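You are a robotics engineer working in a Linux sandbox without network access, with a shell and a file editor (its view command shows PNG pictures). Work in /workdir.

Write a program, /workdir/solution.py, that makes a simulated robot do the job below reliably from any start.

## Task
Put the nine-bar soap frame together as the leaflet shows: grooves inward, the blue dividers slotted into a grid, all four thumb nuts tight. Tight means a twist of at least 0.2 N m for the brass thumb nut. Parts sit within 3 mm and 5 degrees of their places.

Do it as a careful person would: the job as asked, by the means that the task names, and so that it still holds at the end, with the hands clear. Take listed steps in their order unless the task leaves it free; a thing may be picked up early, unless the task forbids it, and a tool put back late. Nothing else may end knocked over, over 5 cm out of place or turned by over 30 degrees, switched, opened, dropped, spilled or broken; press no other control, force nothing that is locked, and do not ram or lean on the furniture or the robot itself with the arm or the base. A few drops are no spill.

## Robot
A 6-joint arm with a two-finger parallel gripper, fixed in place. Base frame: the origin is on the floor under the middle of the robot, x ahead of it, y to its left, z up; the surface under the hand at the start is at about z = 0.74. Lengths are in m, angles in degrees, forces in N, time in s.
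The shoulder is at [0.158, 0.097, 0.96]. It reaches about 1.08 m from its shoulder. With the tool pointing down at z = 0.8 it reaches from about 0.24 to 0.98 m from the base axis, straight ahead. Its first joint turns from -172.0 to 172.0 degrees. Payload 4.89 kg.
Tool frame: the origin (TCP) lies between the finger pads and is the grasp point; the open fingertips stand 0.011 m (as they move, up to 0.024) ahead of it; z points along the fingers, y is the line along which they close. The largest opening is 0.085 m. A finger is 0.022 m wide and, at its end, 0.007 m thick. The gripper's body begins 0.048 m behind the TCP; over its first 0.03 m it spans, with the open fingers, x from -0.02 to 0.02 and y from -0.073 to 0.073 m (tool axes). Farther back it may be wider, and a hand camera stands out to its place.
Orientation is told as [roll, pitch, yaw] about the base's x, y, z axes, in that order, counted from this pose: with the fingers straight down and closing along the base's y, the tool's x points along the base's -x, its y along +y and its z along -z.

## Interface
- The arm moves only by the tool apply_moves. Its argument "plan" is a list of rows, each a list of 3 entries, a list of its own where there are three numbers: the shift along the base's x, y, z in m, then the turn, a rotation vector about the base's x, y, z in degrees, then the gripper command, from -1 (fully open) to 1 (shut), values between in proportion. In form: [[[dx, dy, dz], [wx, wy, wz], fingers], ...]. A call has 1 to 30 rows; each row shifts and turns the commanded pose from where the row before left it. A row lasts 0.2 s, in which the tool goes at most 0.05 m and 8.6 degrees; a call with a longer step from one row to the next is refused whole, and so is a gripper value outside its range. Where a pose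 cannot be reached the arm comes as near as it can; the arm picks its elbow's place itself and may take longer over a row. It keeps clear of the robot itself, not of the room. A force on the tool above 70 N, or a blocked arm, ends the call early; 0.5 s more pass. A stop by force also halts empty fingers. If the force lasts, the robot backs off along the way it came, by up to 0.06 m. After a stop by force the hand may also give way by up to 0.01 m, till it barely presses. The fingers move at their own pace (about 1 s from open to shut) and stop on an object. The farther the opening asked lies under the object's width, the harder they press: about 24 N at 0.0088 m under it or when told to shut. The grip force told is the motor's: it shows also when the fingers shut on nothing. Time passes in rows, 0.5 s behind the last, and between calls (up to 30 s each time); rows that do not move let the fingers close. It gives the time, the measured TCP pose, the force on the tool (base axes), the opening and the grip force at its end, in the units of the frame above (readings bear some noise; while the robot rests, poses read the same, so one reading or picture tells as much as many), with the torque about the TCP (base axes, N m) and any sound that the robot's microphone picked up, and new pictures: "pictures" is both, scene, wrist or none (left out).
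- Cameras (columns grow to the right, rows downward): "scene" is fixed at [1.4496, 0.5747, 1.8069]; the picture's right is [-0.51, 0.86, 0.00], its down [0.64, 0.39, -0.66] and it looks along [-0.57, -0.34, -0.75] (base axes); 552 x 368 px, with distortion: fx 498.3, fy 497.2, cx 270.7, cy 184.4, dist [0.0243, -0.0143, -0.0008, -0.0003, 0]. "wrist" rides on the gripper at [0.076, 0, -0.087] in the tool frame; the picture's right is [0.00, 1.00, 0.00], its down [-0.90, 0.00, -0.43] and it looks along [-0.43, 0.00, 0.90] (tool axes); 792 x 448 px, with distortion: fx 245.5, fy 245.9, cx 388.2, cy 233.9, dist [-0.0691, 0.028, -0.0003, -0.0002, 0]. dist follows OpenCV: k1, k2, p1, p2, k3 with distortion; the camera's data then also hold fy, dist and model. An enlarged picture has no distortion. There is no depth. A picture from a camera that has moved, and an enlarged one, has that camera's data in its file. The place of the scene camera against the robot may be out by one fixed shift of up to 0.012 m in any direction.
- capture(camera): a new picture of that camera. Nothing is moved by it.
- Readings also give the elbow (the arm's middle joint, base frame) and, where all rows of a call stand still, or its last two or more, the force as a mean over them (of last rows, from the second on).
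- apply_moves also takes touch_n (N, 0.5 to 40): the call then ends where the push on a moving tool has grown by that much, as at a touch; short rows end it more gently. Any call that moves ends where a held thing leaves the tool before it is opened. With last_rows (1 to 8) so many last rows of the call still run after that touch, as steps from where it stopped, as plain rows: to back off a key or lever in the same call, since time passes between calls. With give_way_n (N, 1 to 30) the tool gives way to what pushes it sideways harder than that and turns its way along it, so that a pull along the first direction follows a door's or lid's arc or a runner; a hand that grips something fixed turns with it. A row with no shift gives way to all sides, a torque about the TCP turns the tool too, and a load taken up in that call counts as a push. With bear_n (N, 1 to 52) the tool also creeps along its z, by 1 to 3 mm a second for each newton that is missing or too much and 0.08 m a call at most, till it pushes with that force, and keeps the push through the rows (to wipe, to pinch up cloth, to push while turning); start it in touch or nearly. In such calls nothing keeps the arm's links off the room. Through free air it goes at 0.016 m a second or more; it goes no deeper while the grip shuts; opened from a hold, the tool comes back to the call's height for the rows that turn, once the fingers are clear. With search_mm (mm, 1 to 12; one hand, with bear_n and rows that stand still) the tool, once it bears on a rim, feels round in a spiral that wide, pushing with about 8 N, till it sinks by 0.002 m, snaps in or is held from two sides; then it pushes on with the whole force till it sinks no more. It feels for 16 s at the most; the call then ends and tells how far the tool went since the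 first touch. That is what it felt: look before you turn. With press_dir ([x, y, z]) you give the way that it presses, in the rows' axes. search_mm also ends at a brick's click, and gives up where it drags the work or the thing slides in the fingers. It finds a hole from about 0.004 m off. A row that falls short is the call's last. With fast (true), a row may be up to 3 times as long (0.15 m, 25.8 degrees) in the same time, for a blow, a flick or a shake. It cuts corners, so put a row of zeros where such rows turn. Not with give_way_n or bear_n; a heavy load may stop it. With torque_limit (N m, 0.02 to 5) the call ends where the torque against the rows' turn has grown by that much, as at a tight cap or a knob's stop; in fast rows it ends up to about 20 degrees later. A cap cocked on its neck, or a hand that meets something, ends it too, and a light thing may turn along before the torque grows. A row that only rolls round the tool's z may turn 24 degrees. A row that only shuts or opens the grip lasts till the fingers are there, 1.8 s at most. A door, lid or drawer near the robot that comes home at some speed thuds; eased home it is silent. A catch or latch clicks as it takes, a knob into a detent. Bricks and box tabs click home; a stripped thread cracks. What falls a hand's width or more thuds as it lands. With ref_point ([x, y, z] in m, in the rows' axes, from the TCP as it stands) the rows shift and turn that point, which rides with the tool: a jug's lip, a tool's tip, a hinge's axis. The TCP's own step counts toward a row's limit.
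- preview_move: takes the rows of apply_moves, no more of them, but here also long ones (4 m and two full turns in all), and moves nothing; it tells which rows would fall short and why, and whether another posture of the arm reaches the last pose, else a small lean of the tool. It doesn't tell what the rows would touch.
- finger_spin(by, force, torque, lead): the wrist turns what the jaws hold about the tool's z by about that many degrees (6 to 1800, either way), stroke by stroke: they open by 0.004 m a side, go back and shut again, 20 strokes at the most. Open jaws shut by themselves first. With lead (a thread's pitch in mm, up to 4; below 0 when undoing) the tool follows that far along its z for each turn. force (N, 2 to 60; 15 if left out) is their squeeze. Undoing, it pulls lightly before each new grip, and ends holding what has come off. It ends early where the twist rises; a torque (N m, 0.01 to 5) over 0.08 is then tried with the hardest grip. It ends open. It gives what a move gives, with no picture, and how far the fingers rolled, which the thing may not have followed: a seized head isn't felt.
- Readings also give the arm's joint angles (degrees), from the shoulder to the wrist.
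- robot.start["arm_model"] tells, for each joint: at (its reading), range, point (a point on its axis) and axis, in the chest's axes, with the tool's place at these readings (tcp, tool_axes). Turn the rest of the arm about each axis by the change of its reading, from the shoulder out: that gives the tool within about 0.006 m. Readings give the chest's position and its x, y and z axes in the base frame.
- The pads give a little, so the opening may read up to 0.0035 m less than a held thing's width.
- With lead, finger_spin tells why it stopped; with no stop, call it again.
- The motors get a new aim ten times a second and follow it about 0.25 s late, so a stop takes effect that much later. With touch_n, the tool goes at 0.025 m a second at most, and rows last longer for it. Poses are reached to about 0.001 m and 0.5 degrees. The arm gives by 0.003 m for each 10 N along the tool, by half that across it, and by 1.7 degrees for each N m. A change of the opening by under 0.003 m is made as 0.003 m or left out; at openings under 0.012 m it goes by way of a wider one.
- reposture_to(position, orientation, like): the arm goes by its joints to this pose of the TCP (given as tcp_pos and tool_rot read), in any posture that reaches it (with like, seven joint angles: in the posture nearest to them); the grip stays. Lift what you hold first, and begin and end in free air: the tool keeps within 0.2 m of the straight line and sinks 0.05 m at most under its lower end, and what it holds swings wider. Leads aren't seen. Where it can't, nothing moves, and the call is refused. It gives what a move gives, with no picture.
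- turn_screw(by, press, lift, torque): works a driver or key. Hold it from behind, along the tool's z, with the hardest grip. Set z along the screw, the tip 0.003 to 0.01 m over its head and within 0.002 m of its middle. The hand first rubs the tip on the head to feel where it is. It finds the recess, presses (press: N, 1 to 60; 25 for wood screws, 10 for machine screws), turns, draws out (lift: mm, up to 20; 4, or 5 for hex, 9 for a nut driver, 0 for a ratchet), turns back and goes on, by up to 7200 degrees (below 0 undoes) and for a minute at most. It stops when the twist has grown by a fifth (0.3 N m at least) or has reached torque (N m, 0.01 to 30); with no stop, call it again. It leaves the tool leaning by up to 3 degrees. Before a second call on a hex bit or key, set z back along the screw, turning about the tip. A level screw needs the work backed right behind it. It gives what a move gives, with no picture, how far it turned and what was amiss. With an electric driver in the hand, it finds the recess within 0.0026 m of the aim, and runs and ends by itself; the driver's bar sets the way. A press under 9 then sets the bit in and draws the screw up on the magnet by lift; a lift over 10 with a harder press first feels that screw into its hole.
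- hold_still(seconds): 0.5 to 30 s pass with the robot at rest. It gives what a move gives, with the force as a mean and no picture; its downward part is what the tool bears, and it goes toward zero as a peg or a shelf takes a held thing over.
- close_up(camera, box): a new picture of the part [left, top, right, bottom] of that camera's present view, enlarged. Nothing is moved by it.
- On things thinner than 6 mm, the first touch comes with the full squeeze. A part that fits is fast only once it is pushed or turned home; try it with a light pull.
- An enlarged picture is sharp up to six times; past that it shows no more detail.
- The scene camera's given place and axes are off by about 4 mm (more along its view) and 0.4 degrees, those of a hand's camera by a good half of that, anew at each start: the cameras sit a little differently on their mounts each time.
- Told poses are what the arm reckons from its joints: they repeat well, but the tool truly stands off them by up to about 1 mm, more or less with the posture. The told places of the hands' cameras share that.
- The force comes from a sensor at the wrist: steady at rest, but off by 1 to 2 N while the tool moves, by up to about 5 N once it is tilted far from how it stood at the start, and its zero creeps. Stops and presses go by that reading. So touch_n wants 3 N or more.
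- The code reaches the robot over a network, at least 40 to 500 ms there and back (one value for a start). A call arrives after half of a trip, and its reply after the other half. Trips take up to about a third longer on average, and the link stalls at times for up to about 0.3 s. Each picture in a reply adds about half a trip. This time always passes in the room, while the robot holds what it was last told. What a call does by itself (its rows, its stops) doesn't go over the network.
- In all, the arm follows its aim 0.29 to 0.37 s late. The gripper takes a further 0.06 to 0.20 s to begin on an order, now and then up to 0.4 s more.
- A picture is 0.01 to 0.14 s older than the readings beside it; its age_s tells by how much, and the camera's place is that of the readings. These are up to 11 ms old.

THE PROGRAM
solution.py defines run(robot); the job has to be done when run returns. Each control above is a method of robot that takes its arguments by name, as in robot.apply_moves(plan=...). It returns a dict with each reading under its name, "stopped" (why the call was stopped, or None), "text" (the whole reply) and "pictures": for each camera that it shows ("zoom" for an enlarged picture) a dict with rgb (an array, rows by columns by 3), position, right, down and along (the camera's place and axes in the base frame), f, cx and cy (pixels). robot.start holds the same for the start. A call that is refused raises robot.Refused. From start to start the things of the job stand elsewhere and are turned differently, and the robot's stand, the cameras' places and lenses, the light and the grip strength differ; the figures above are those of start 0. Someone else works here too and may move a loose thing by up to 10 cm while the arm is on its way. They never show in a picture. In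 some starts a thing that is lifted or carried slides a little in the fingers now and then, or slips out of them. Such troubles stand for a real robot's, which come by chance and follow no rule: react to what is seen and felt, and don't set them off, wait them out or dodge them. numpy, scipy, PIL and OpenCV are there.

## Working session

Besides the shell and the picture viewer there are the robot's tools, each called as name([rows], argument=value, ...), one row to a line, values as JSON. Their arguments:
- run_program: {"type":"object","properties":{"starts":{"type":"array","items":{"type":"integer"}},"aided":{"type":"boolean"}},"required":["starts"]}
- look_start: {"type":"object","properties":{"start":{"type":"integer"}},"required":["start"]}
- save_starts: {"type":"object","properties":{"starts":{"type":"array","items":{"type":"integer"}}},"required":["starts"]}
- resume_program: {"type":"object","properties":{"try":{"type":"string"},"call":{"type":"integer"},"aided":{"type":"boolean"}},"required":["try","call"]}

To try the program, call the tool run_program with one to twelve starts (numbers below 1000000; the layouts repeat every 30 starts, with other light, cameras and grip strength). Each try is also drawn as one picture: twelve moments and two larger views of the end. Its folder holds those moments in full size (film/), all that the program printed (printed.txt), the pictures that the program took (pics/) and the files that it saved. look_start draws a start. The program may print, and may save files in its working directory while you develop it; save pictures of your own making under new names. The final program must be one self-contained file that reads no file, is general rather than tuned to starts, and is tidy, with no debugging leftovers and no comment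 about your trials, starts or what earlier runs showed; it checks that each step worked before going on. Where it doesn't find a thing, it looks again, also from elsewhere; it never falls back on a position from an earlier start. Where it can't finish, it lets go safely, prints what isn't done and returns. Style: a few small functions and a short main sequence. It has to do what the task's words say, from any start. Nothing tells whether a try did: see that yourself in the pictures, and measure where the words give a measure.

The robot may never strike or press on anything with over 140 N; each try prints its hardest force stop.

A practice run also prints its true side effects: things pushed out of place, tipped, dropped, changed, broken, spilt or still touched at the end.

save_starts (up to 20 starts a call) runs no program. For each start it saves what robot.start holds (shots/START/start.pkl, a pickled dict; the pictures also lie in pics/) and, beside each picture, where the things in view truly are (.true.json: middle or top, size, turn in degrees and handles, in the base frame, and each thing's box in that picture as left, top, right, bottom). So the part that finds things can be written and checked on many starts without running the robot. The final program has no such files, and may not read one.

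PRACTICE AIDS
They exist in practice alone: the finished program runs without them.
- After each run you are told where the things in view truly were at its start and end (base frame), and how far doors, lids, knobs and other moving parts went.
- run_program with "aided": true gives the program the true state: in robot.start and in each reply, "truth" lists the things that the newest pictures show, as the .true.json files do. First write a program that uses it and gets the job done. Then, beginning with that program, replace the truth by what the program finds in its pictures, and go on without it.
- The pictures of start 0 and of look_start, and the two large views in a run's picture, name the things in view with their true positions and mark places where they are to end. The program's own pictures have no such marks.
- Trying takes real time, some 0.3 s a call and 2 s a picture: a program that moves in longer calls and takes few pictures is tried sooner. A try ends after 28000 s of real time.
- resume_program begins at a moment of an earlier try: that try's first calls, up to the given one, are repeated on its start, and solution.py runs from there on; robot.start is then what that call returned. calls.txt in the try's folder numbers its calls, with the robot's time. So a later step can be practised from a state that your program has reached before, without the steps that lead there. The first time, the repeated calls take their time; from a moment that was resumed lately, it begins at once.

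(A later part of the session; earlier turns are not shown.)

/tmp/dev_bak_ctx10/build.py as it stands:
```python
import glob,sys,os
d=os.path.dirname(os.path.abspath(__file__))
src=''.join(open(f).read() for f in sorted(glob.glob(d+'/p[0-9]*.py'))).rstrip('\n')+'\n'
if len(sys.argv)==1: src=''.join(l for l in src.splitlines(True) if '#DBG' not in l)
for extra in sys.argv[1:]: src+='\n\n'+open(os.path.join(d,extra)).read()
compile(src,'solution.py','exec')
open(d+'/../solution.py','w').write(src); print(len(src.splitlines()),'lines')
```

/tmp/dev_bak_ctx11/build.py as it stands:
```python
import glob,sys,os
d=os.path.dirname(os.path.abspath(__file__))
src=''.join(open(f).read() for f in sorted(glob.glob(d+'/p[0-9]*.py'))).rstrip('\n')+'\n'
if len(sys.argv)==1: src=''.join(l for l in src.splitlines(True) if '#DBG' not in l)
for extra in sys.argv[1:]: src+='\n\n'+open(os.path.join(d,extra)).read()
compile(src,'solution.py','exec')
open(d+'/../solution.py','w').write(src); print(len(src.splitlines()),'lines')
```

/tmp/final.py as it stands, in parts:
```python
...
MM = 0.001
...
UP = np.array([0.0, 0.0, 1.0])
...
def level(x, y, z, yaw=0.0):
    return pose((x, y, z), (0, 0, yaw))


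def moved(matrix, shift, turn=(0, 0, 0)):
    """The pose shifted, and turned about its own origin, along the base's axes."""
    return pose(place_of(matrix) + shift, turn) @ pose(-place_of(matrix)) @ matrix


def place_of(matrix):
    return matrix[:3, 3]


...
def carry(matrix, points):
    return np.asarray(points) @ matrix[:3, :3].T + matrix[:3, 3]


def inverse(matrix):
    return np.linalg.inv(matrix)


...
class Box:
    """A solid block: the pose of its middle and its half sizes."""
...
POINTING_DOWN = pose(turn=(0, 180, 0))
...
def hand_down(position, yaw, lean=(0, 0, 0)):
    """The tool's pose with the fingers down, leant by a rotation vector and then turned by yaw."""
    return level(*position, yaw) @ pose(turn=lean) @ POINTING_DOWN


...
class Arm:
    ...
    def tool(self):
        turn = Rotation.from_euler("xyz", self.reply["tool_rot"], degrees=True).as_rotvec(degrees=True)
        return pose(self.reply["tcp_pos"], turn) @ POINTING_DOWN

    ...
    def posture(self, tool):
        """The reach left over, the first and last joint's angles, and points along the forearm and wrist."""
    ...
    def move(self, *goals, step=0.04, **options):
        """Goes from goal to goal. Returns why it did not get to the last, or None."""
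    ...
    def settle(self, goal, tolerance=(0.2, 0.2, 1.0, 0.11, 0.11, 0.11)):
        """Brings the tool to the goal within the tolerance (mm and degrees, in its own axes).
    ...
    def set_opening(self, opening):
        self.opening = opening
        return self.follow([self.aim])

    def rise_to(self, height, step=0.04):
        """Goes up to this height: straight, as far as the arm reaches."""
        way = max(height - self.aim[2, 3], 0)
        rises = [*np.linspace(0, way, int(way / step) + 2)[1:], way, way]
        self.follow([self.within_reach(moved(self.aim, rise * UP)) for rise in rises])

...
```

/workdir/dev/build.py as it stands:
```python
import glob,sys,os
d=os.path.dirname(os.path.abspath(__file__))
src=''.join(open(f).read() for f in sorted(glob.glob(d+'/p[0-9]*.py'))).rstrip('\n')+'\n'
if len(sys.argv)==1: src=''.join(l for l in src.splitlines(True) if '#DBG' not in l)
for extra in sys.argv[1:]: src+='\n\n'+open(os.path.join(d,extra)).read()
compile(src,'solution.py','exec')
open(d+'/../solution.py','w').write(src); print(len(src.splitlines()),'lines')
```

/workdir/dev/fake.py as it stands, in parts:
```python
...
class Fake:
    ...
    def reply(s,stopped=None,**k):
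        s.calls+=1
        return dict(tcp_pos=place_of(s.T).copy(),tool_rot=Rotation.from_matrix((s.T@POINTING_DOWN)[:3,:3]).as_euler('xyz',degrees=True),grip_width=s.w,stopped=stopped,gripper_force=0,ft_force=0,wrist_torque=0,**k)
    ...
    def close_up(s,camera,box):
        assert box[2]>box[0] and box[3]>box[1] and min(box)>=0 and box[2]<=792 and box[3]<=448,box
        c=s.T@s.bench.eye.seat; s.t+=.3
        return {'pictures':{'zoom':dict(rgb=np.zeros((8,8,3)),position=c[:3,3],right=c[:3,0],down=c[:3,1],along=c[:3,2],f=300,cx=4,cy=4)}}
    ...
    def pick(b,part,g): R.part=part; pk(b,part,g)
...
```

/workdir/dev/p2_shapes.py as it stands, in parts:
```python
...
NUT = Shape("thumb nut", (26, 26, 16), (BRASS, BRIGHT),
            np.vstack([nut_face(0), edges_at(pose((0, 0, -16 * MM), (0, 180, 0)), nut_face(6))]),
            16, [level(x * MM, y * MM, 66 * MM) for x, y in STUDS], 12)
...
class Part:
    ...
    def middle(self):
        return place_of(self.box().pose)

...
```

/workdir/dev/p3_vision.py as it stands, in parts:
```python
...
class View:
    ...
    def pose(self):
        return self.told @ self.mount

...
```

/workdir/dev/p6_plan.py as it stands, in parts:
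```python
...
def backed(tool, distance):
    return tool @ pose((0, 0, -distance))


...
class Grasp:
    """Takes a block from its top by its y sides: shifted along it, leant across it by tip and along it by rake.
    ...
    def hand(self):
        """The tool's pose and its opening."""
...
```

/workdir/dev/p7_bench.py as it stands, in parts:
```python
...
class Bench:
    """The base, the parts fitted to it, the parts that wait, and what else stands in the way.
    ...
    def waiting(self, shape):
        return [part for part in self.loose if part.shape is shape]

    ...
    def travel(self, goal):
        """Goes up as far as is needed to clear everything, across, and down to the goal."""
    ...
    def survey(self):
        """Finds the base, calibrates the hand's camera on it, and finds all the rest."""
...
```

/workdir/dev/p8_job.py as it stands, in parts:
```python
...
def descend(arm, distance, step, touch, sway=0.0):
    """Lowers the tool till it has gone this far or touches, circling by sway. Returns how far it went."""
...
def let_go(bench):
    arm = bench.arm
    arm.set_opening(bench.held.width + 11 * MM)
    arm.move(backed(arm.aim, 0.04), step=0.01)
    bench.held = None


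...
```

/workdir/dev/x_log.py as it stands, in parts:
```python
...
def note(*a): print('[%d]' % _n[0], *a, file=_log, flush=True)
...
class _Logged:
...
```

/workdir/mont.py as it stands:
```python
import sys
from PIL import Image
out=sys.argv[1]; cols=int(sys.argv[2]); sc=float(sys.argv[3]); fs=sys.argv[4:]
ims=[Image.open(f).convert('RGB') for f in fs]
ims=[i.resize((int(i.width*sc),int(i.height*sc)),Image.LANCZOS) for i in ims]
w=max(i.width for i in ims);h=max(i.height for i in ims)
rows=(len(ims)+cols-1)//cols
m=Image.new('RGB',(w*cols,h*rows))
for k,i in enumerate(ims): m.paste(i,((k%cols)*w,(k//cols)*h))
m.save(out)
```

```bash
cd /workdir; ls runs/036_start84 | head -20; for s in 84 92 93; do echo == $s; grep -n -E "TROUBLE|STOP|found|drag|set down|stray nut|grooves|moved|SHORT" runs/036_start$s/log.txt | cut -c1-170; done; for d in runs/036_start*; do echo $d $(grep -E "^\[[0-9]+\] spin" $d/log.txt | grep -o -E "torque asked|[0-9.]+ N m" | tr '\n' ';'); done; python3 mont.py pics/m.png 2 1.0 $(for s in 84 92 93 91; do ls runs/036_start$s/pics/*zoom.png | tail -1; done)
```

```text
calls.txt
film
film.png
log.txt
pics
printed.txt
replies.txt
solution.py
== 84
58:[90] SHORT [ 0.47  0.99  4.9  -0.2  -0.    0.  ]
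88:[128] STOP stopped in row 9: the held thing left the tool; the commanded pose is now the measured one [0.5562, 0.0092, 0.8704] 0.0
90:[128] TROUBLE the long divider is no longer in the hand
100:[146] found long divider [557.55  -5.3  780.65] [-1.   -1.01 92.84] 
238:[300] STOP stopped in row 11: the held thing left the tool; the commanded pose is now the measured one [0.8508, 0.1259, 0.7959] 0.0
239:[300] TROUBLE the arm was stopped on its way: stopped in row 11: the held thing left the tool; the commanded pose is now the measured one
251:[312] stray nut [0.87 1.  ]
253:[318] stray nut [0.76 1.  ]
254:[318] found thumb nut [834.    99.18 748.  ] [   0. -180.    0.] 
318:[397] set down thumb nut 166 [425.26 123.72 756.4 ] [ 69.28 -69.28  69.28]
319:[399] STOP stopped in row 4: the held thing left the tool; the commanded pose is now the measured one [0.4975, 0.1366, 0.8222] 0.0
320:[399] TROUBLE the arm was stopped on its way: stopped in row 4: the held thing left the tool; the commanded pose is now the measured one
334:[411] stray nut [0.86 1.  ]
336:[417] stray nut [0.77 1.  ]
337:[417] found thumb nut [493.38 110.58 748.  ] [   0. -180.   -0.] 
344:[426] set down thumb nut 182 [425.26 123.72 759.4 ] [-46.72 -80.93 -46.72]
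345:[427] STOP stopped in row 24: the held thing left the tool; the commanded pose is now the measured one [0.4356, 0.1063, 0.8047] 0.0
346:[427] TROUBLE the arm was stopped on its way: stopped in row 24: the held thing left the tool; the commanded pose is now the measured one
360:[439] stray nut [0.25 0.4 ]
361:[439] stray nut [0. 0.]
363:[445] stray nut [0.36 0.35]
364:[445] stray nut [0. 0.]
365:[445] found thumb nut [419.92 184.07 754.9 ] [ 73.61  56.52 -20.45] 
373:[454] set down thumb nut 44 [602.9  108.31 751.  ] [  0.   0. -30.]
== 92
48:[84] STOP stopped in row 4: the held thing left the tool; the commanded pose is now the measured one [0.6231, -0.0955, 0.8982] 0.0
49:[84] TROUBLE the arm was stopped on its way: stopped in row 4: the held thing left the tool; the commanded pose is now the measured one
55:[102] found end wall [ 607.26 -105.9   765.  ] [  0.     0.   175.94] 
78:[132] set down end wall 1 [727.14  42.13 780.87] [ 0.    0.02 14.76]
176:[257] STOP stopped in row 6: the held thing left the tool; the commanded pose is now the measured one [0.4737, 0.0371, 0.9135] 0.0
177:[257] TROUBLE the arm was stopped on its way: stopped in row 6: the held thing left the tool; the commanded pose is now the measured one
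190:[275] found short divider [429.84  36.37 780.56] [-0.75 -0.44 90.25] 
260:[349] STOP stopped in row 6: the held thing left the tool; the commanded pose is now the measured one [0.726, 0.2028, 0.7962] 0.0
262:[349] TROUBLE the thumb nut is no longer in the hand
274:[361] stray nut [0.63 0.66]
275:[361] stray nut [0.68 0.47]
277:[367] stray nut [0.59 0.57]
278:[367] stray nut [0.53 1.  ]
279:[367] found thumb nut [721.34 195.52 751.13] [ 17.99  35.6  110.2 ] 
340:[451] set down thumb nut 45 [540.93 216.11 751.  ] [ 0.  0. 30.]
== 93
188:[224] STOP stopped in row 12: the held thing left the tool; the commanded pose is now the measured one [0.9234, -0.1125, 0.7951] 0.0
189:[224] TROUBLE the arm was stopped on its way: stopped in row 12: the held thing left the tool; the commanded pose is now the measured one
200:[236] stray nut [0.39 0.35]
201:[236] stray nut [0. 0.]
203:[242] stray nut [0.38 0.35]
204:[242] stray nut [0. 0.]
205:[242] found thumb nut [ 895.13 -107.22  754.94] [ 86.58 -37.01 -45.76] 
266:[322] STOP stopped in row 6: the held thing left the tool; the commanded pose is now the measured one [0.9666, 0.0513, 0.7963] 0.0
268:[322] TROUBLE the thumb nut is no longer in the hand
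281:[334] stray nut [0.52 0.54]
282:[334] stray nut [0. 0.]
284:[340] stray nut [0.58 0.64]
285:[340] stray nut [0. 0.]
286:[340] found thumb nut [993.07  58.55 753.  ] [64.49 76.28 76.28] 
293:[347] set down thumb nut 137 [ 764.34 -115.64  756.4 ] [ 23.51 -87.75  23.51]
297:[357] stray nut [0.32 0.33]
298:[357] stray nut [0. 0.]
300:[363] stray nut [0.33 0.44]
301:[363] stray nut [0. 0.]
302:[363] found thumb nut [ 762.41 -111.63  754.74] [ 84.66 -40.94 -52.81] 
309:[372] set down thumb nut 30 [832.69 195.8  748.  ] [ -0.  -0. -90.]
346:[422] set down thumb nut 139 [832.69 195.8  756.4 ] [-69.28 -69.28 -69.28]
350:[432] stray nut [0.32 0.38]
351:[432] stray nut [0. 0.]
353:[438] stray nut [0.4  0.38]
354:[438] stray nut [0. 0.]
355:[438] found thumb nut [839.63 196.48 755.63] [ -33.34 -107.24 -108.22] 
362:[447] set down thumb nut 44 [1041.66   36.21  751.  ] [ 0.  0. 60.]
runs/036_start77 torque asked;torque asked;torque asked;torque asked;
runs/036_start83 torque asked;torque asked;torque asked;torque asked;torque asked;torque asked;torque asked;torque asked;
runs/036_start84 torque asked;torque asked;torque asked;torque asked;torque asked;torque asked;torque asked;torque asked;
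runs/036_start85 torque asked;torque asked;torque asked;torque asked;torque asked;torque asked;
runs/036_start86 torque asked;torque asked;torque asked;torque asked;torque asked;
runs/036_start87 torque asked;torque asked;torque asked;torque asked;
runs/036_start88 torque asked;torque asked;torque asked;torque asked;
runs/036_start89 torque asked;torque asked;torque asked;torque asked;torque asked;
runs/036_start90 torque asked;torque asked;torque asked;torque asked;torque asked;torque asked;torque asked;torque asked;
runs/036_start91 torque asked;torque asked;torque asked;torque asked;torque asked;torque asked;torque asked;torque asked;
runs/036_start92 torque asked;torque asked;torque asked;torque asked;
runs/036_start93 torque asked;torque asked;torque asked;torque asked;torque asked;torque asked;torque asked;torque asked;
```

View /workdir/pics/m.png

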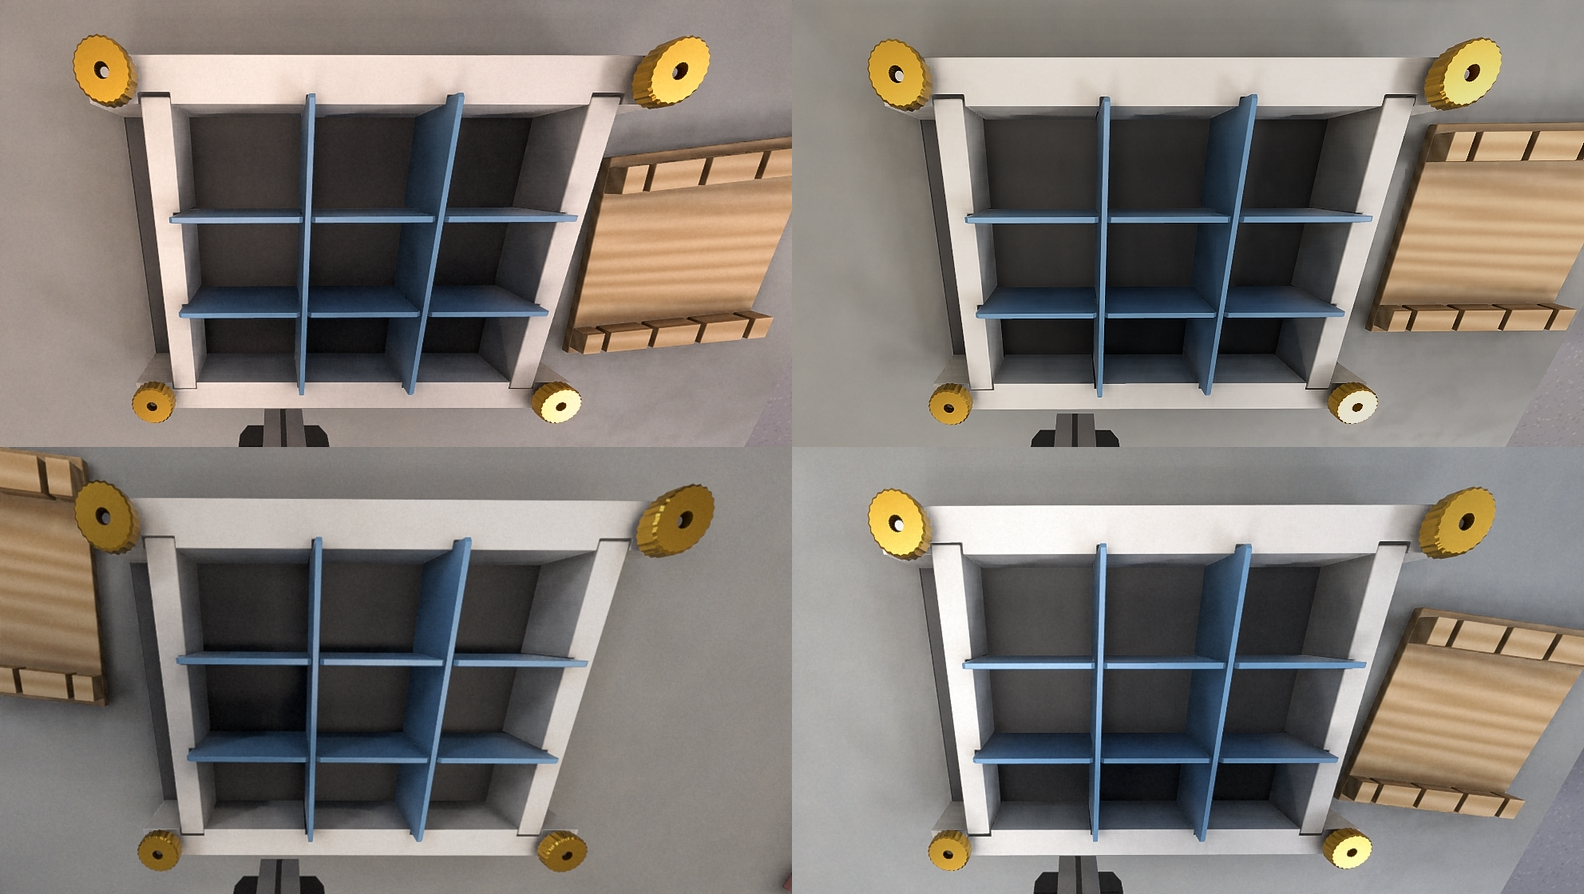

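```bash
cd /workdir; grep -E "^\[[0-9]+\] spin" runs/036_start77/log.txt runs/036_start92/log.txt | cut -c1-260 | head -24; grep finger_spin runs/036_start77/replies.txt | sed -n 1,3p | cut -c1-1200; tail -14 runs/036_start92/log.txt | cut -c1-200
```

```text
runs/036_start77/log.txt:[269] spin 950.0 6 None [0.6131, 0.194, 0.8382] [0.1, 0.0, -148.3] 0.0391
runs/036_start77/log.txt:[272] spin 1130.0 7 None [0.6137, 0.1941, 0.8337] [-0.2, -0.1, -148.6] 0.0384
runs/036_start77/log.txt:[276] spin 107.0 3 the twist at the wrist rose to the torque asked for [0.6132, 0.1941, 0.8357] [0.1, -0.1, 21.2] 0.0394
runs/036_start77/log.txt:[277] spin 150.0 3 None [0.6135, 0.1943, 0.8355] [0.0, 0.2, -134.6] 0.0388
runs/036_start77/log.txt:[301] spin 1130.0 7 None [0.4313, 0.3827, 0.8381] [0.7, -0.5, -123.1] 0.0388
runs/036_start77/log.txt:[305] spin 1046.0 8 the twist at the wrist rose to the torque asked for [0.4314, 0.3831, 0.8344] [-0.2, 0.1, 9.0] 0.0384
runs/036_start77/log.txt:[306] spin 150.0 4 None [0.4309, 0.3833, 0.8344] [-0.2, 0.0, -24.2] 0.0384
runs/036_start77/log.txt:[342] spin 950.0 6 None [0.7399, 0.3163, 0.8377] [0.3, -0.5, -139.9] 0.0388
runs/036_start77/log.txt:[345] spin 950.0 6 None [0.74, 0.3161, 0.8351] [-0.5, 0.0, -140.0] 0.0388
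runs/036_start77/log.txt:[348] spin 274.0 4 the twist at the wrist rose to the torque asked for [0.7398, 0.3161, 0.8348] [0.2, -0.1, 43.2] 0.0384
runs/036_start77/log.txt:[349] spin 150.0 3 None [0.7399, 0.3163, 0.8346] [-0.2, 0.1, -111.1] 0.0384
runs/036_start77/log.txt:[382] spin 1130.0 7 None [0.5578, 0.5054, 0.8387] [0.9, -0.2, -119.7] 0.0388
runs/036_start77/log.txt:[385] spin 950.0 6 None [0.5575, 0.5044, 0.8351] [-0.2, -0.5, -120.3] 0.0384
runs/036_start77/log.txt:[389] spin 102.0 3 the twist at the wrist rose to the torque asked for [0.5584, 0.5053, 0.8355] [0.0, -0.1, 41.1] 0.0394
runs/036_start77/log.txt:[390] spin 150.0 2 None [0.5578, 0.5047, 0.8351] [-0.1, 0.1, -109.2] 0.0384
runs/036_start92/log.txt:[335] spin 1130.0 7 None [0.8579, -0.0464, 0.838] [0.5, -0.5, -168.5] 0.0391
runs/036_start92/log.txt:[338] spin 1051.0 8 the twist at the wrist rose to the torque asked for [0.858, -0.0463, 0.8344] [0.1, 0.0, -39.4] 0.0384
runs/036_start92/log.txt:[339] spin 150.0 3 None [0.8581, -0.0464, 0.8339] [-0.1, 0.0, -69.4] 0.0384
runs/036_start92/log.txt:[397] spin 1130.0 7 None [0.8586, 0.1295, 0.8385] [0.0, -0.1, -155.6] 0.0384
runs/036_start92/log.txt:[402] spin 1051.0 8 the twist at the wrist rose to the torque asked for [0.8587, 0.1298, 0.8351] [-0.4, -0.2, -36.3] 0.0395
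runs/036_start92/log.txt:[403] spin 150.0 3 None [0.8589, 0.1295, 0.835] [-0.5, -0.3, -65.5] 0.0384
runs/036_start92/log.txt:[437] spin 1130.0 7 None [0.5963, 0.1302, 0.8378] [0.1, 0.0, -155.9] 0.0391
runs/036_start92/log.txt:[440] spin 1051.0 8 the twist at the wrist rose to the torque asked for [0.5961, 0.13, 0.8357] [0.1, -0.5, -30.2] 0.0395
runs/036_start92/log.txt:[441] spin 150.0 3 None [0.5963, 0.1297, 0.8355] [0.2, -0.3, -60.0] 0.0384
[269] finger_spin {'by': 1800, 'force': 50, 'torque': 0.21, 'lead': 1.0} 0 cpu 62 time_s: 675.3 | tcp_pos: [0.6131, 0.194, 0.8382] | tool_rot: [0.1, 0.0, -148.3] | ft_force: [0.0, -1.3, 0.1] | mean force: [-0.24, -1.42, 0.07] | wrist_torque: [0.18, -0.03, 0.0] | grip_width: 0.0391 | gripper_force: 0.0 | joint angles: [6.2, 25.3, 0.0, 107.1, 132.4, 90.1, 154.5] | elbow: [0.239, 0.0259, 1.3441] | chest position: [0.0, -0.0, 0.96] | chest axes: [[1.0, 0.0, 0.0], [0.0, 1.0, 0.0], [0.0, 0.0, 1.0]] | fingers rolled: 950.0 | strokes: 6
[272] finger_spin {'by': 1800, 'force': 50, 'torque': 0.21, 'lead': 1.0} 0 cpu 62 time_s: 755.1 | tcp_pos: [0.6137, 0.1941, 0.8337] | tool_rot: [-0.2, -0.1, -148.6] | ft_force: [-0.4, -0.5, -0.2] | mean force: [-0.26, -0.7, 0.07] | wrist_torque: [0.09, -0.06, 0.0] | grip_width: 0.0384 | gripper_force: 0.0 | joint angles: [6.1, 25.7, 0.0, 107.2, 132.8, 89.9, 154.7] | elbow: [0.2428, 0.0271, 1.3431] | chest position: [0.0, -0.0, 0.96] | chest axes: [[1.0, 0.0, 0.0], [0.0, 1.0, 0.0], [0.0, 0.0, 1.0]] | fingers rolled: 1130.0 | strokes: 7
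[276] finger_spin {'by': 1800, 'force': 50, 'torque': 0.21, 'lead': 1.0} 0 cpu 62 time_s: 782.9 | tcp_pos: [0.6132, 0.1941, 0.8357] | tool_rot: [0.1, -0.1, 21.2] | ft_force: [-0.1, -1.2, 0.3] | mean force: [-0.09, -0.98, 0.17] | wrist_torque: [0.17, -0.03, -0.01] | grip_width: 0.0394 | gripper_force: 0.0 | joint angles: [6.1, 25.4, 0.0, 107.3, 132.9, 89.9, -15.1] | elbow: [0.2409, 0.0262, 1.3438] | chest position: [0.0, -0.0, 0.96] | chest axes: [[1.0, 0.0, 0.0], [0.0, 1.0, 0.0], [0.0, 0.0, 1.0]] | fingers rolled: 107.0 | strokes: 3 | stopped: the twist at the wrist rose to the torque asked for
[491]     thumb nut [-0.29  0.15  0.  ] [-0.54  0.72  0.01  0.  ]
[491]     thumb nut [-0.1   0.32 -0.  ] [-0.28  0.31  0.01 -0.  ]
[491] check long wall [0.99 1.  ] [ 0.27  0.24  0.2   0.3   0.09 -0.11] [ 0.37  0.47 -0.06  0.04]
[491] check long wall [1. 1.] [0.14 0.27 0.55 0.59 0.05 0.02] [0.58 0.79 0.32 0.52]
[491] check end wall [1.   0.86] [-0.44  0.46  1.19  1.92  0.19  0.04] [1.21 1.71 0.67 1.17]
[491] check end wall [1. 1.] [ 0.62 -0.05  0.74  0.72  0.24  0.06] [0.98 1.17 0.31 0.5 ]
[491] check long divider [1. 1.] [ 0.03 -0.61  0.14 -0.03  0.03  0.14] [0.19 0.19 0.1  0.09]
[491] check long divider [1. 1.] [ 0.03  0.36  0.04 -0.12 -0.03  0.05] [-0.02 -0.02  0.11  0.1 ]
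[491] check short divider [1.   0.75] [ 0.47  0.55  1.36  0.04 -0.05  0.08] [1.29 1.29 1.43 1.43]
[491] check short divider [1.   0.88] [ 0.88  0.81  1.31 -0.04  0.12  0.15] [1.48 1.48 1.14 1.14]
[491] check thumb nut [0.97 1.  ] [ 0.62 -0.02  0.76 -0.28 -0.86 -0.  ] [0.64 0.51 1.02 0.89]
[491] check thumb nut [1. 1.] [ 0.53  0.72  0.58  0.24 -0.63 -0.  ] [0.38 0.49 0.67 0.78]
[491] check thumb nut [1.   0.97] [-1.    1.04  1.15  0.24  0.53 -0.  ] [1.22 1.33 0.98 1.09]
[491] check thumb nut [1. 1.] [-0.83  0.04  0.82 -0.31  0.25  0.  ] [0.95 0.81 0.83 0.69]
```

```bash
cd /workdir; cat nutturn.py; grep -h -E "^\[[0-9]+\] spin" runs/03[146]*/log.txt | sed -E 's/^\[[0-9]+\] spin [0-9.]+ [0-9]+ //; s/ \[.*//; s/[0-9.]+ N m/X N m/' | sort | uniq -c; grep -h -E "^\[[0-9]+\] spin" runs/0[23]*/log.txt | grep -o -E "[0-9.]+ N m" | sort | uniq -c
```

```text
import sys,re,glob
for d in sorted(glob.glob(f'runs/{sys.argv[1]}_start*'),key=lambda d:int(d.split('start')[1])):
    N={}
    for l in open(d+'/log.txt'):
        m=re.search(r'TRUE new brass thumb nut \[(\S+), (\S+), (\S+)\] (\S+) tilt',l)
        if m and .81<float(m[3])<.825:
            k=next((k for k in N if abs(k[0]-float(m[1]))+abs(k[1]-float(m[2]))<.01),(float(m[1]),float(m[2]))); N.setdefault(k,[]).append((float(m[3]),float(m[4])))
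    print(d.split('_')[1],[(k,v[0][1],[(z,round((y-v[0][1]+180)%360-180)) for z,y in v[1:] if z<.816]) for k,v in N.items()])
    254 None
    195 the twist at the wrist rose to the torque asked for
      1 0.07 N m
      2 0.10 N m
      1 0.27 N m
```

```bash
cd /workdir; cat > /tmp/st.py <<'EOF'
import glob,re,collections
rows=[]
for d in sorted(glob.glob('runs/0*_start*')):
    if int(d[5:8])<24: continue
    try: L=open(d+'/log.txt').read().split('\n')
    except: continue
    cur=None; out=[]
    for l in L:
        m=re.match(r'\[(\d+)\] approach (.*?) \((.*?)\) .*?\[ *([\d.-]+) +([\d.-]+) +([\d.-]+) *\] yaw',l)
        if m: last=(m[2],m[3],float(m[6]))
        if re.match(r'\[\d+\]   closed',l): cur=[last,'ok',int(l[1:l.index(']')])]; out.append(cur)
        if cur and ('left the tool' in l or 'no longer in the hand' in l) and cur[1]=='ok': cur[1]='SLIP@%d'%(int(l[1:l.index(']')])-cur[2])
        if cur and 'did not get hold' in l: cur[1]='miss'
    anyslip=sum(o[1][0]=='S' for o in out)
    for o in out: rows.append((d[5:],o[0],o[1],anyslip-(o[1][0]=='S')))
c=collections.defaultdict(lambda:[0,0,0,0])
for d,(name,g,z),res,others in rows:
    kind=name
    if name=='thumb nut': kind+=' upright' if z>755.5 and z<756.5 and g=='0, 0, 0' else ' upside down' if z<741 else ' side/other'
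    if res=='miss': continue
    c[kind][0]+=1; c[kind][1]+=res[0]=='S'
    if others: c[kind][2]+=1; c[kind][3]+=res[0]=='S'
    if kind.startswith('thumb') and 'upright' not in kind: print(d,kind,g,z,res)
for k,v in c.items(): print(k,v)
EOF
python3 /tmp/st.py
```

```text
025_start1 thumb nut side/other 0, 0, -20 756.0 SLIP@4
025_start3 thumb nut side/other -8, 0, 5 758.2 ok
025_start9 thumb nut upside down 0, 0, -30 740.0 SLIP@2
025_start9 thumb nut upside down 0, 0, -30 740.0 ok
025_start9 thumb nut upside down 0, 0, -30 740.0 ok
026_start0 thumb nut side/other 8, 0, 50 755.4 ok
026_start0 thumb nut side/other 0, 0, 0 772.0 ok
026_start1 thumb nut upside down 0, 0, 45 740.0 ok
026_start1 thumb nut upside down 0, 0, -35 740.0 ok
026_start1 thumb nut side/other 0, 0, -20 756.0 ok
026_start17 thumb nut upside down 0, 0, -30 740.0 ok
026_start18 thumb nut side/other -8, 0, -10 758.4 ok
026_start25 thumb nut upside down 0, 0, 45 740.0 ok
026_start4 thumb nut upside down 0, 0, -35 740.0 ok
027_start20 thumb nut side/other 0, 0, -30 756.0 ok
027_start20 thumb nut side/other 8, 0, 55 753.0 ok
027_start20 thumb nut side/other 0, 0, -35 756.0 ok
027_start20 thumb nut side/other 8, 0, 55 753.0 ok
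027_start28 thumb nut side/other 0, 0, -30 756.0 ok
027_start28 thumb nut side/other 8, 0, 55 756.1 ok
027_start28 thumb nut side/other 0, 0, -35 756.0 ok
027_start28 thumb nut side/other 8, 0, 60 753.0 ok
027_start7 thumb nut side/other 0, 0, -35 756.0 ok
027_start7 thumb nut side/other 8, 0, 60 754.5 ok
027_start7 thumb nut side/other 0, 0, -30 756.0 ok
027_start7 thumb nut side/other 8, 0, 60 756.4 ok
029_start50 thumb nut upside down 0, 0, 55 740.0 ok
029_start50 thumb nut side/other 8, 0, 60 755.4 ok
029_start53 thumb nut side/other 0, 0, -15 745.8 ok
029_start57 thumb nut side/other 0, 0, 5 756.0 ok
031_start61 thumb nut side/other 0, 0, -20 756.0 ok
031_start65 thumb nut upside down 0, 0, -45 740.0 ok
031_start65 thumb nut side/other 8, 0, 55 755.2 ok
031_start67 thumb nut upside down 0, 0, -30 740.0 ok
031_start67 thumb nut side/other 8, 0, 55 754.8 ok
031_start67 thumb nut upside down 0, 0, -35 740.0 ok
031_start67 thumb nut upside down 0, 0, -35 740.0 ok
031_start67 thumb nut side/other 8, 0, 60 755.0 ok
033_start67 thumb nut upside down 0, 0, -30 740.0 ok
033_start67 thumb nut side/other 8, 0, 60 755.7 ok
034_start72 thumb nut upside down 0, 0, -35 740.0 SLIP@2
034_start72 thumb nut upside down 0, 0, -30 740.0 SLIP@3
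036_start84 thumb nut upside down 0, 0, -30 740.0 SLIP@3
036_start84 thumb nut upside down 0, 0, -35 740.0 SLIP@2
036_start84 thumb nut side/other 8, 0, 60 754.6 ok
036_start87 thumb nut side/other 0, 0, -5 756.0 ok
036_start91 thumb nut side/other 0, 0, -20 756.0 ok
036_start92 thumb nut side/other 0, 0, 25 757.8 ok
036_start93 thumb nut side/other -8, 0, -10 754.8 ok
036_start93 thumb nut side/other 8, 0, 55 754.8 ok
036_start93 thumb nut side/other 0, 0, 5 753.0 ok
036_start93 thumb nut side/other 8, 0, 55 755.7 ok
036_start93 thumb nut side/other 0, 0, -15 756.0 ok
long wall [278, 12, 123, 5]
end wall [182, 4, 81, 2]
thumb nut upright [310, 20, 134, 12]
long divider [167, 16, 81, 11]
short divider [155, 16, 77, 11]
thumb nut side/other [35, 1, 21, 0]
thumb nut upside down [18, 5, 15, 5]
```

```bash
cd /workdir/dev; for f in x_drop.py x_flat.py x_inject.py; do echo "#### $f"; cat $f; done | cut -c1-220 | head -120; grep -n -E "^\[(38[6-9]|39[0-9])\]" ../runs/036_start84/replies.txt | cut -c1-170; sed -n '385,400p' ../runs/036_start84/calls.txt; head -3 ../runs/036_start84/log.txt
```

```text
#### x_drop.py
import os, pickle
def _pack(v): return dict(image=v.image.astype(np.uint8), told=v.told, mount=v.mount, focal=v.focal, centre=v.centre, blockers=[(b.pose, b.half) for b in v.blockers])
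def _parts(ps): return [(p.shape.name, p.pose, None if p.seat is None else [s is p.seat for s in p.shape.seats].index(True)) for p in ps]
def _drop(bench, shape, rng, k, spy):
    arm = bench.arm
    seat = get_ready(bench, shape); part = bench.held
    goal = arm.within_reach(moved(bench.seat_pose(shape, seat), (shape.entry * MM + 0.02) * UP) @ inverse(part.grip))
    follow = arm.follow
    def cut(poses, **o):
        n = int(rng.integers(0, len(poses) - 1)); poses = (poses + 3 * poses[-1:])[:n + 3]
        follow(poses, n * [0] + 3 * [(shape.size[1] + 3) * MM]); return 'dropped'
    arm.follow = cut
    try: bench.travel(goal)
    except Trouble: pass
    del arm.follow
    arm.robot.hold_still(seconds=1.0)
    bench.held = None; at = place_of(arm.tool); arm.opening = 0
    arm.rise_to(OVER_LEAFLET_Z)
    swing = arm.posture(hand_down(at, 0)).swing
    out = dict(shape=shape.name, at=at, wide=[], near=[], close=[], truth={}, frame=_parts(bench.frame), loose=_parts(bench.loose), leaflet=_parts(bench.leaflet), holder=_parts(bench.holder), soap=bench.soap, shoulder=ar
    for yaw in (90, 0, -90):
        bench.travel(arm.within_reach(hand_down((*at[:2], OVER_LEAFLET_Z), swing + yaw)))
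        out['wide'].append(_pack(bench.look()))
        for t in spy['truth']: out['truth'][t['name'], tuple(t['centre'])] = t
        new = [t for t in out['truth'].values() if shape.name in t['name'] and all(np.linalg.norm(np.array(t['centre']) - c) > .004 for c in spy['old'])
               and all(np.linalg.norm(np.array(t['centre'])[:2] - place_of(p.pose)[:2]) > .004 for p in bench.loose + bench.fitted)]
        if shape is not NUT: out['near'].append(_pack(bench.look(np.array([(at[0] + x, at[1] + y, .76) for x in (-.2, .2) for y in (-.2, .2)]))))
        if new:
            c = np.array(new[0]['centre']); r = shape.size[0] * MM * .55 + .01
            out['close'].append(_pack(bench.look(np.array([c + (x, y, 0) for x in (-r, r) for y in (-r, r)]))))
    out['new'] = new
    spy['old'] += [np.array(t['centre']) for t in new]
    note('DROP', k, shape.name, 'at', at, [(t['centre'], t['yaw'], t['tilt'], t['foot_top_z']) for t in new])
    pickle.dump(out, open(f'drop{k}.pkl', 'wb'))
def run(robot):
    import re as _re
    s = int(_re.search(r'start(\d+)', os.getcwd())[1]) if 'start' in os.getcwd() else int(abs(robot.start['tcp_pos'][0]) * 1e4)
    note('cwd', os.getcwd(), s)
    robot = _Logged(robot); spy = dict(truth=[], old=[]); rng = np.random.default_rng(s + 5)
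    tr = robot._truth
    def truth(r, quiet=False):
        th = r.get('truth')
        if th: spy['truth'] = th if isinstance(th, list) else th['things']
        tr(r, quiet)
    robot._truth = truth
    bench = Bench(robot); bench.survey()
    key = round(robot.start['tcp_pos'][0], 3)
    built = ROLES.get(key, 0); k = 0
    for shape in KIT[:built]:
        try: complete(bench, shape)
        except Trouble as t: note('GAVE UP', t); return
    for shape in {0: KIT[:2], 1: KIT[1:2], 2: KIT[2:4], 3: KIT[3:4]}[built] + (NUT,):
        for _ in range(min(len(bench.waiting(shape)), 3)):
            try:
                if shape is not NUT and shape is not KIT[built]:
                    bench.seat_pose = lambda shape, seat: bench.base.pose @ seat
                _drop(bench, shape, rng, k, spy); k += 1
            except Trouble as t:
                note('TROUBLE', t); bench.held = None; bench.arm.set_opening(.04); bench.arm.rise_to(1.0)
                bench.loose = [p for p in bench.loose if p is not spy.get('p')]
ROLES = {0.458: 0, 0.374: 0, 0.465: 0, 0.373: 1, 0.436: 1, 0.457: 1, 0.551: 2, 0.483: 2, 0.524: 2, 0.544: 3, 0.571: 3, -0.057: 2}
#### x_flat.py
def _truths(arm):
    r = arm.robot.close_up(camera='wrist', box=[0, 0, 792, 448]); th = r['truth']
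    return th if isinstance(th, list) else th['things']
def _flat(arm, name):
    return [t for t in _truths(arm) if name in t['name'] and t['tilt'] > 45]
def run(robot):
    bench = Bench(_Logged(robot)); arm = bench.arm; bench.survey()
    obstacles = bench.obstacles()
    spots = [p for p in grid_about(place_of(bench.base.pose), .36, .02, TABLE_Z).reshape(-1, 3) if .42 < np.linalg.norm(p[:2]) < .75]
    spots = [p for p in spots if np.linalg.norm(p - place_of(bench.base.pose)) < .36]
    # work on the base's top: flat, free, and sure to be there
    spot = place_of(bench.base.pose); floor = spot[2]; yaw = arm.posture(hand_down(spot, 0)).swing; yaw += wrapped(yaw_of(bench.base.pose) - yaw, 180)
    for opening in (.085, .076, .069, .064, .04, 0):
        arm.opening = opening; bench.travel(hand_down(spot + .04 * UP, yaw)); descend(arm, .04, 1 * MM, 3); arm.follow(4 * [arm.aim])
        note('TOUCH', opening, arm.width, 'tcp over floor %.1f model %.1f' % ((arm.tool[2, 3] - floor) / MM, fingertip(opening / MM / 2)), arm.reply['ft_force'])
        arm.move(moved(arm.aim, .02 * UP))
    pick(bench, SHORT_DIVIDER); part = bench.held
    place = level(*spot, yaw) @ pose(turn=(40, 0, 0)) @ pose((0, 0, .064))
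    bench.travel(moved(place, .02 * UP) @ inverse(part.grip)); descend(arm, .03, 1 * MM, 3)
    arm.set_opening(.03); arm.move(backed(arm.aim, .06), step=.01); bench.held = None
    def trial(label, opening, touch, shut, rake=0, along=0, rise=0, options={}):
        arm.opening = opening; arm.move(hand_down(spot + .12 * UP, yaw))
        t = _flat(arm, 'short div')[0]; c = np.array(t['centre']); y = yaw + wrapped(t['yaw'] - yaw, 180)
        c = c + carry(level(0, 0, 0, y), (along * MM, 0, 0))
        tool = level(*c[:2], floor, y) @ pose((0, 0, 11 * MM * abs(np.sin(np.radians(rake)))), (0, rake, 0)) @ POINTING_DOWN
        tool = backed(tool, fingertip(opening / MM / 2) * MM)
        arm.settle(moved(tool, .008 * UP), (1, .5, 1, .2, .3, .3))
        if touch: descend(arm, .014, .5 * MM, touch)
        else: arm.move(moved(tool, 3 * MM * UP), step=.002)
        if rise: arm.move(moved(arm.aim, rise * MM * UP))
        f0 = arm.reply['ft_force']; z0 = (arm.tool[2, 3] - tool[2, 3]) / MM
        arm.opening = shut; arm.follow([arm.aim] * (8 if options else 1), **options)
        note('TRIAL', label, 'z0 %.1f' % z0, f0, 'closed', arm.width, arm.reply['gripper_force'], arm.reply['ft_force'], 'z %.1f' % ((arm.tool[2, 3] - tool[2, 3]) / MM), arm.reply['stopped'])
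        if arm.width > .06:
            arm.move(moved(arm.aim, .012 * UP), step=.004)
            for k in range(6):
                tt = _flat(arm, 'short div')
                note('   held', k, arm.width, arm.reply['gripper_force'], round(arm.tool[2, 3], 4), tt and tt[0]['foot_top_z'], tt and tt[0]['tilt'], arm.reply['time_s'])
                if arm.width < .06 or tt and tt[0]['foot_top_z'][0] < floor + .002: break
                arm.follow(10 * [arm.aim])
            arm.move(moved(arm.aim, -.008 * UP), step=.004)
        arm.set_opening(.08); arm.move(moved(arm.aim, .03 * UP))
    for k in range(2):
        trial('plain76', .076, 0, 0)
        trial('touch69', .069, 3, 0)
        trial('touch69-62', .069, 3, .061)
        trial('touch76', .076, 3, 0)
        trial('hard69', .069, 10, 0)
        trial('rake69', .069, 3, 0, rake=20)
    arm.rise_to(1.0)
#### x_inject.py
import traceback as _tb
def _inject(bench, rng, pending, lo=0.2):
    """pending: list of shapes for which the next carry is cut by a drop."""
    arm, travel = bench.arm, bench.travel
    def wrapped_travel(goal):
        names = [f.name for f in _tb.extract_stack()]
386:[386] finger_spin {'by': 1800, 'force': 50, 'torque': 0.21, 'lead': 1.0} 0 cpu 81 time_s: 1378.6 | tcp_pos: [0.6117, -0.1093, 0.8354] | tool_rot: [0.1, 0.2, -0.5] | f
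387:[387] finger_spin {'by': 150, 'force': 50, 'torque': 0.35, 'lead': 1.0} 0 cpu 81 time_s: 1393.0 | tcp_pos: [0.6118, -0.1093, 0.8354] | tool_rot: [0.0, 0.2, -7.9] | ft
388:[388] apply_moves {} 1 cpu 81 time_s: 1394.1 | tcp_pos: [0.6118, -0.1093, 0.8354] | tool_rot: [0.0, 0.2, -7.9] | ft_force: [0.8, -0.9, -0.7] | mean force: [0.75, -0.9
389:[389] apply_moves {} 7 cpu 81 time_s: 1396.4 | tcp_pos: [0.6118, -0.1098, 0.8751] | tool_rot: [0.0, 0.2, -7.9] | ft_force: [0.2, -0.7, -1.1] | mean force: [0.35, -0.8
390:[390] apply_moves {} 23 cpu 83 time_s: 1404.3 | tcp_pos: [0.8531, 0.1325, 0.8242] | tool_rot: [0.3, -30.2, -119.8] | ft_force: [2.7, -1.5, 1.6] | mean force: [3.03, -
391:[391] close_up {'camera': 'wrist', 'box': [322, 159, 454, 264]} 0 cpu 83 4.23 times; it has an f, cx and cy of its own
392:[392] apply_moves {} 3 cpu 83 time_s: 1406.2 | tcp_pos: [0.8475, 0.1228, 0.8072] | tool_rot: [0.3, -30.2, -119.8] | ft_force: [3.1, -0.9, 1.2] | mean force: [3.17, -1
393:[393] apply_moves {} 4 cpu 83 time_s: 1407.9 | tcp_pos: [0.8473, 0.1229, 0.8071] | tool_rot: [0.3, -30.2, -119.6] | ft_force: [2.9, -0.9, 0.7] | mean force: [2.94, -1
394:[394] apply_moves {'touch_n': 6} 14 cpu 83 time_s: 1411.6 | tcp_pos: [0.8371, 0.1033, 0.7685] | tool_rot: [0.3, -30.2, -119.6] | ft_force: [2.8, -0.8, 1.3] | mean for
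395:[395] close_up {'camera': 'wrist', 'box': [296, 192, 474, 316]} 0 cpu 83 3.56 times; it has an f, cx and cy of its own
396:[396] apply_moves {} 1 cpu 83 time_s: 1413.7 | tcp_pos: [0.8372, 0.1033, 0.7686] | tool_rot: [0.3, -30.2, -119.6] | ft_force: [3.2, -0.9, 1.5] | mean force: [3.0, -0.
397:[397] apply_moves {} 6 cpu 83 time_s: 1415.8 | tcp_pos: [0.8368, 0.1034, 0.7982] | tool_rot: [0.3, -30.2, -119.6] | ft_force: [2.8, -0.6, -0.5] | mean force: [2.61, -
398:[398] apply_moves {} 30 cpu 90 time_s: 1429.6 | tcp_pos: [0.5339, 0.1333, 0.8226] | tool_rot: [0.0, 36.2, 34.5] | ft_force: [3.4, -2.4, 0.4] | wrist_torque: [0.33, 0.
399:[399] apply_moves {} 15 cpu 90 time_s: 1431.0 | tcp_pos: [0.4975, 0.1366, 0.8222] | tool_rot: [-0.2, 44.0, 53.3] | ft_force: [3.8, -1.6, 1.4] | wrist_torque: [0.25, 0
385 1347.9 s apply_moves
386 1378.6 s finger_spin
387 1393.0 s finger_spin
388 1394.1 s apply_moves
389 1396.4 s apply_moves
390 1404.3 s apply_moves
391 1404.5 s close_up
392 1406.2 s apply_moves
393 1407.9 s apply_moves
394 1411.6 s apply_moves
395 1411.9 s close_up
396 1413.7 s apply_moves
397 1415.8 s apply_moves
398 1429.6 s apply_moves
399 1431.0 s apply_moves
400 1435.0 s apply_moves
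[8] base 0.7 [752.9 -29.5 756. ] yaw 175.78
[14] calibrated 0.83 [749.  -32.1 756. ] yaw 175.76 [-3.79  0.96  2.18 -0.17  0.05  0.03]
[14] leaflet [(0.84, '[ 679.7 -341.2  740. ] yaw -173.24'), (0.52, '[650.2 192.3 740. ] yaw -9.24')]
```

```bash
cd /workdir/dev; cat > x_nut.py <<'EOF'
def _nut_at(arm, near):
    r = arm.robot.close_up(camera='wrist', box=[0, 0, 792, 448]); th = r['truth']; th = th if isinstance(th, list) else th['things']
    th = [t for t in th if 'nut' in t['name'] and np.linalg.norm(np.array(t['centre']) - near) < .06]
    return min(th, key=lambda t: np.linalg.norm(np.array(t['centre']) - near), default=None)
def _rel(arm):
    t = _nut_at(arm, place_of(arm.tool))
    return t and (np.round(carry(inverse(arm.tool), t['centre']) / MM, 1).tolist(), t['tilt'])
def run(robot):
    bench = Bench(_Logged(robot)); arm = bench.arm; bench.survey()
    spot = place_of(bench.base.pose); swing = arm.posture(hand_down(spot, 0)).swing; count = 0
    def grab(c, half, yaw, rake, extra):
        g = Grasp(Box(level(*c, yaw), np.array([.013, .013, half])), 0, 0, rake); tool, arm.opening = g.hand()
        bench.travel(backed(tool, .05)); arm.settle(backed(tool, .03), (.6, .3, .5, .3, .3, .3)); arm.move(moved(tool, -extra * MM * UP), step=4 * MM, touch_n=6)
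        z = (arm.tool[2, 3] - tool[2, 3]) / MM; arm.set_opening(0); return z
    def about(tool, c, turn, to):
        return pose(to) @ pose(turn=turn) @ pose(-np.array(c)) @ tool
    for k, nut in enumerate(sorted(bench.waiting(NUT), key=lambda p: np.linalg.norm(p.middle() - spot))):
        try:
            here = carry(bench.base.pose, ((k - 1.5) * .05, 0, 0)); yaw = swing + 90
            for q in list(bench.loose):
                if q.shape is NUT and q is not nut: bench.loose.remove(q); bench.loose.append(q)
            others = [q for q in bench.waiting(NUT) if q is not nut]; bench.loose = [q for q in bench.loose if q not in others]
            pick(bench, NUT); bench.loose += others
            bench.travel(level(*here[:2], .756 + .016 + .02, yaw) @ POINTING_DOWN @ pose(-place_of(bench.held.grip) * (0, 0, 1))); descend(arm, .03, MM, 4); let_go(bench)
            t = _nut_at(arm, here); c = np.array(t['centre']); axis = carry(level(0, 0, 0, yaw), (0, 1, 0))
            grab(c, .008, yaw, -62, 0); tool = arm.aim; arm.rise_to(tool[2, 3] + .04)
            goal = about(tool, c, 130 * axis, c + .012 * UP); arm.move(moved(goal, .03 * UP), goal, step=.01); arm.set_opening(.04); arm.move(backed(arm.aim, .06))
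            for cycle in range(6):
                arm.opening = .038; arm.move(hand_down(here + .1 * UP, yaw)); t = _nut_at(arm, here); note('NUT', k, t and (t['centre'], t['tilt'], t['foot_top_z']))
                if not t or t['tilt'] < 170: break
                c = np.array(t['centre']); count += 1; extra = 2 * (count % 2)
                z = grab(c, .008, yaw, -30, extra); f = arm.reply['ft_force']; tool = arm.aim; seen = [_rel(arm)]
                arm.rise_to(tool[2, 3] + .03, step=.01); seen.append(_rel(arm)); up = arm.aim
                side = about(tool, c, 90 * axis, c + .04 * UP)
                for goal in (side, moved(side, .1 * axis), side, up):
                    if arm.width > .02: arm.move(goal, step=.02); seen.append(_rel(arm))
                note('CYCLE extra', extra, 'z %.1f' % z, f, 'grip', arm.reply['gripper_force'], 'HELD' if arm.width > .02 else 'LOST', seen)
                if arm.width < .02: break
                descend(arm, .035, MM, 4); arm.set_opening(.038); arm.move(backed(arm.aim, .05), step=.01)
        except Trouble as trouble:
            note('TROUBLE', trouble); bench.held = None
        arm.opening = .038; arm.rise_to(.9)
    arm.rise_to(1.0)
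EOF
python3 build.py x_log.py x_nut.py
```

```text
2081 lines
```

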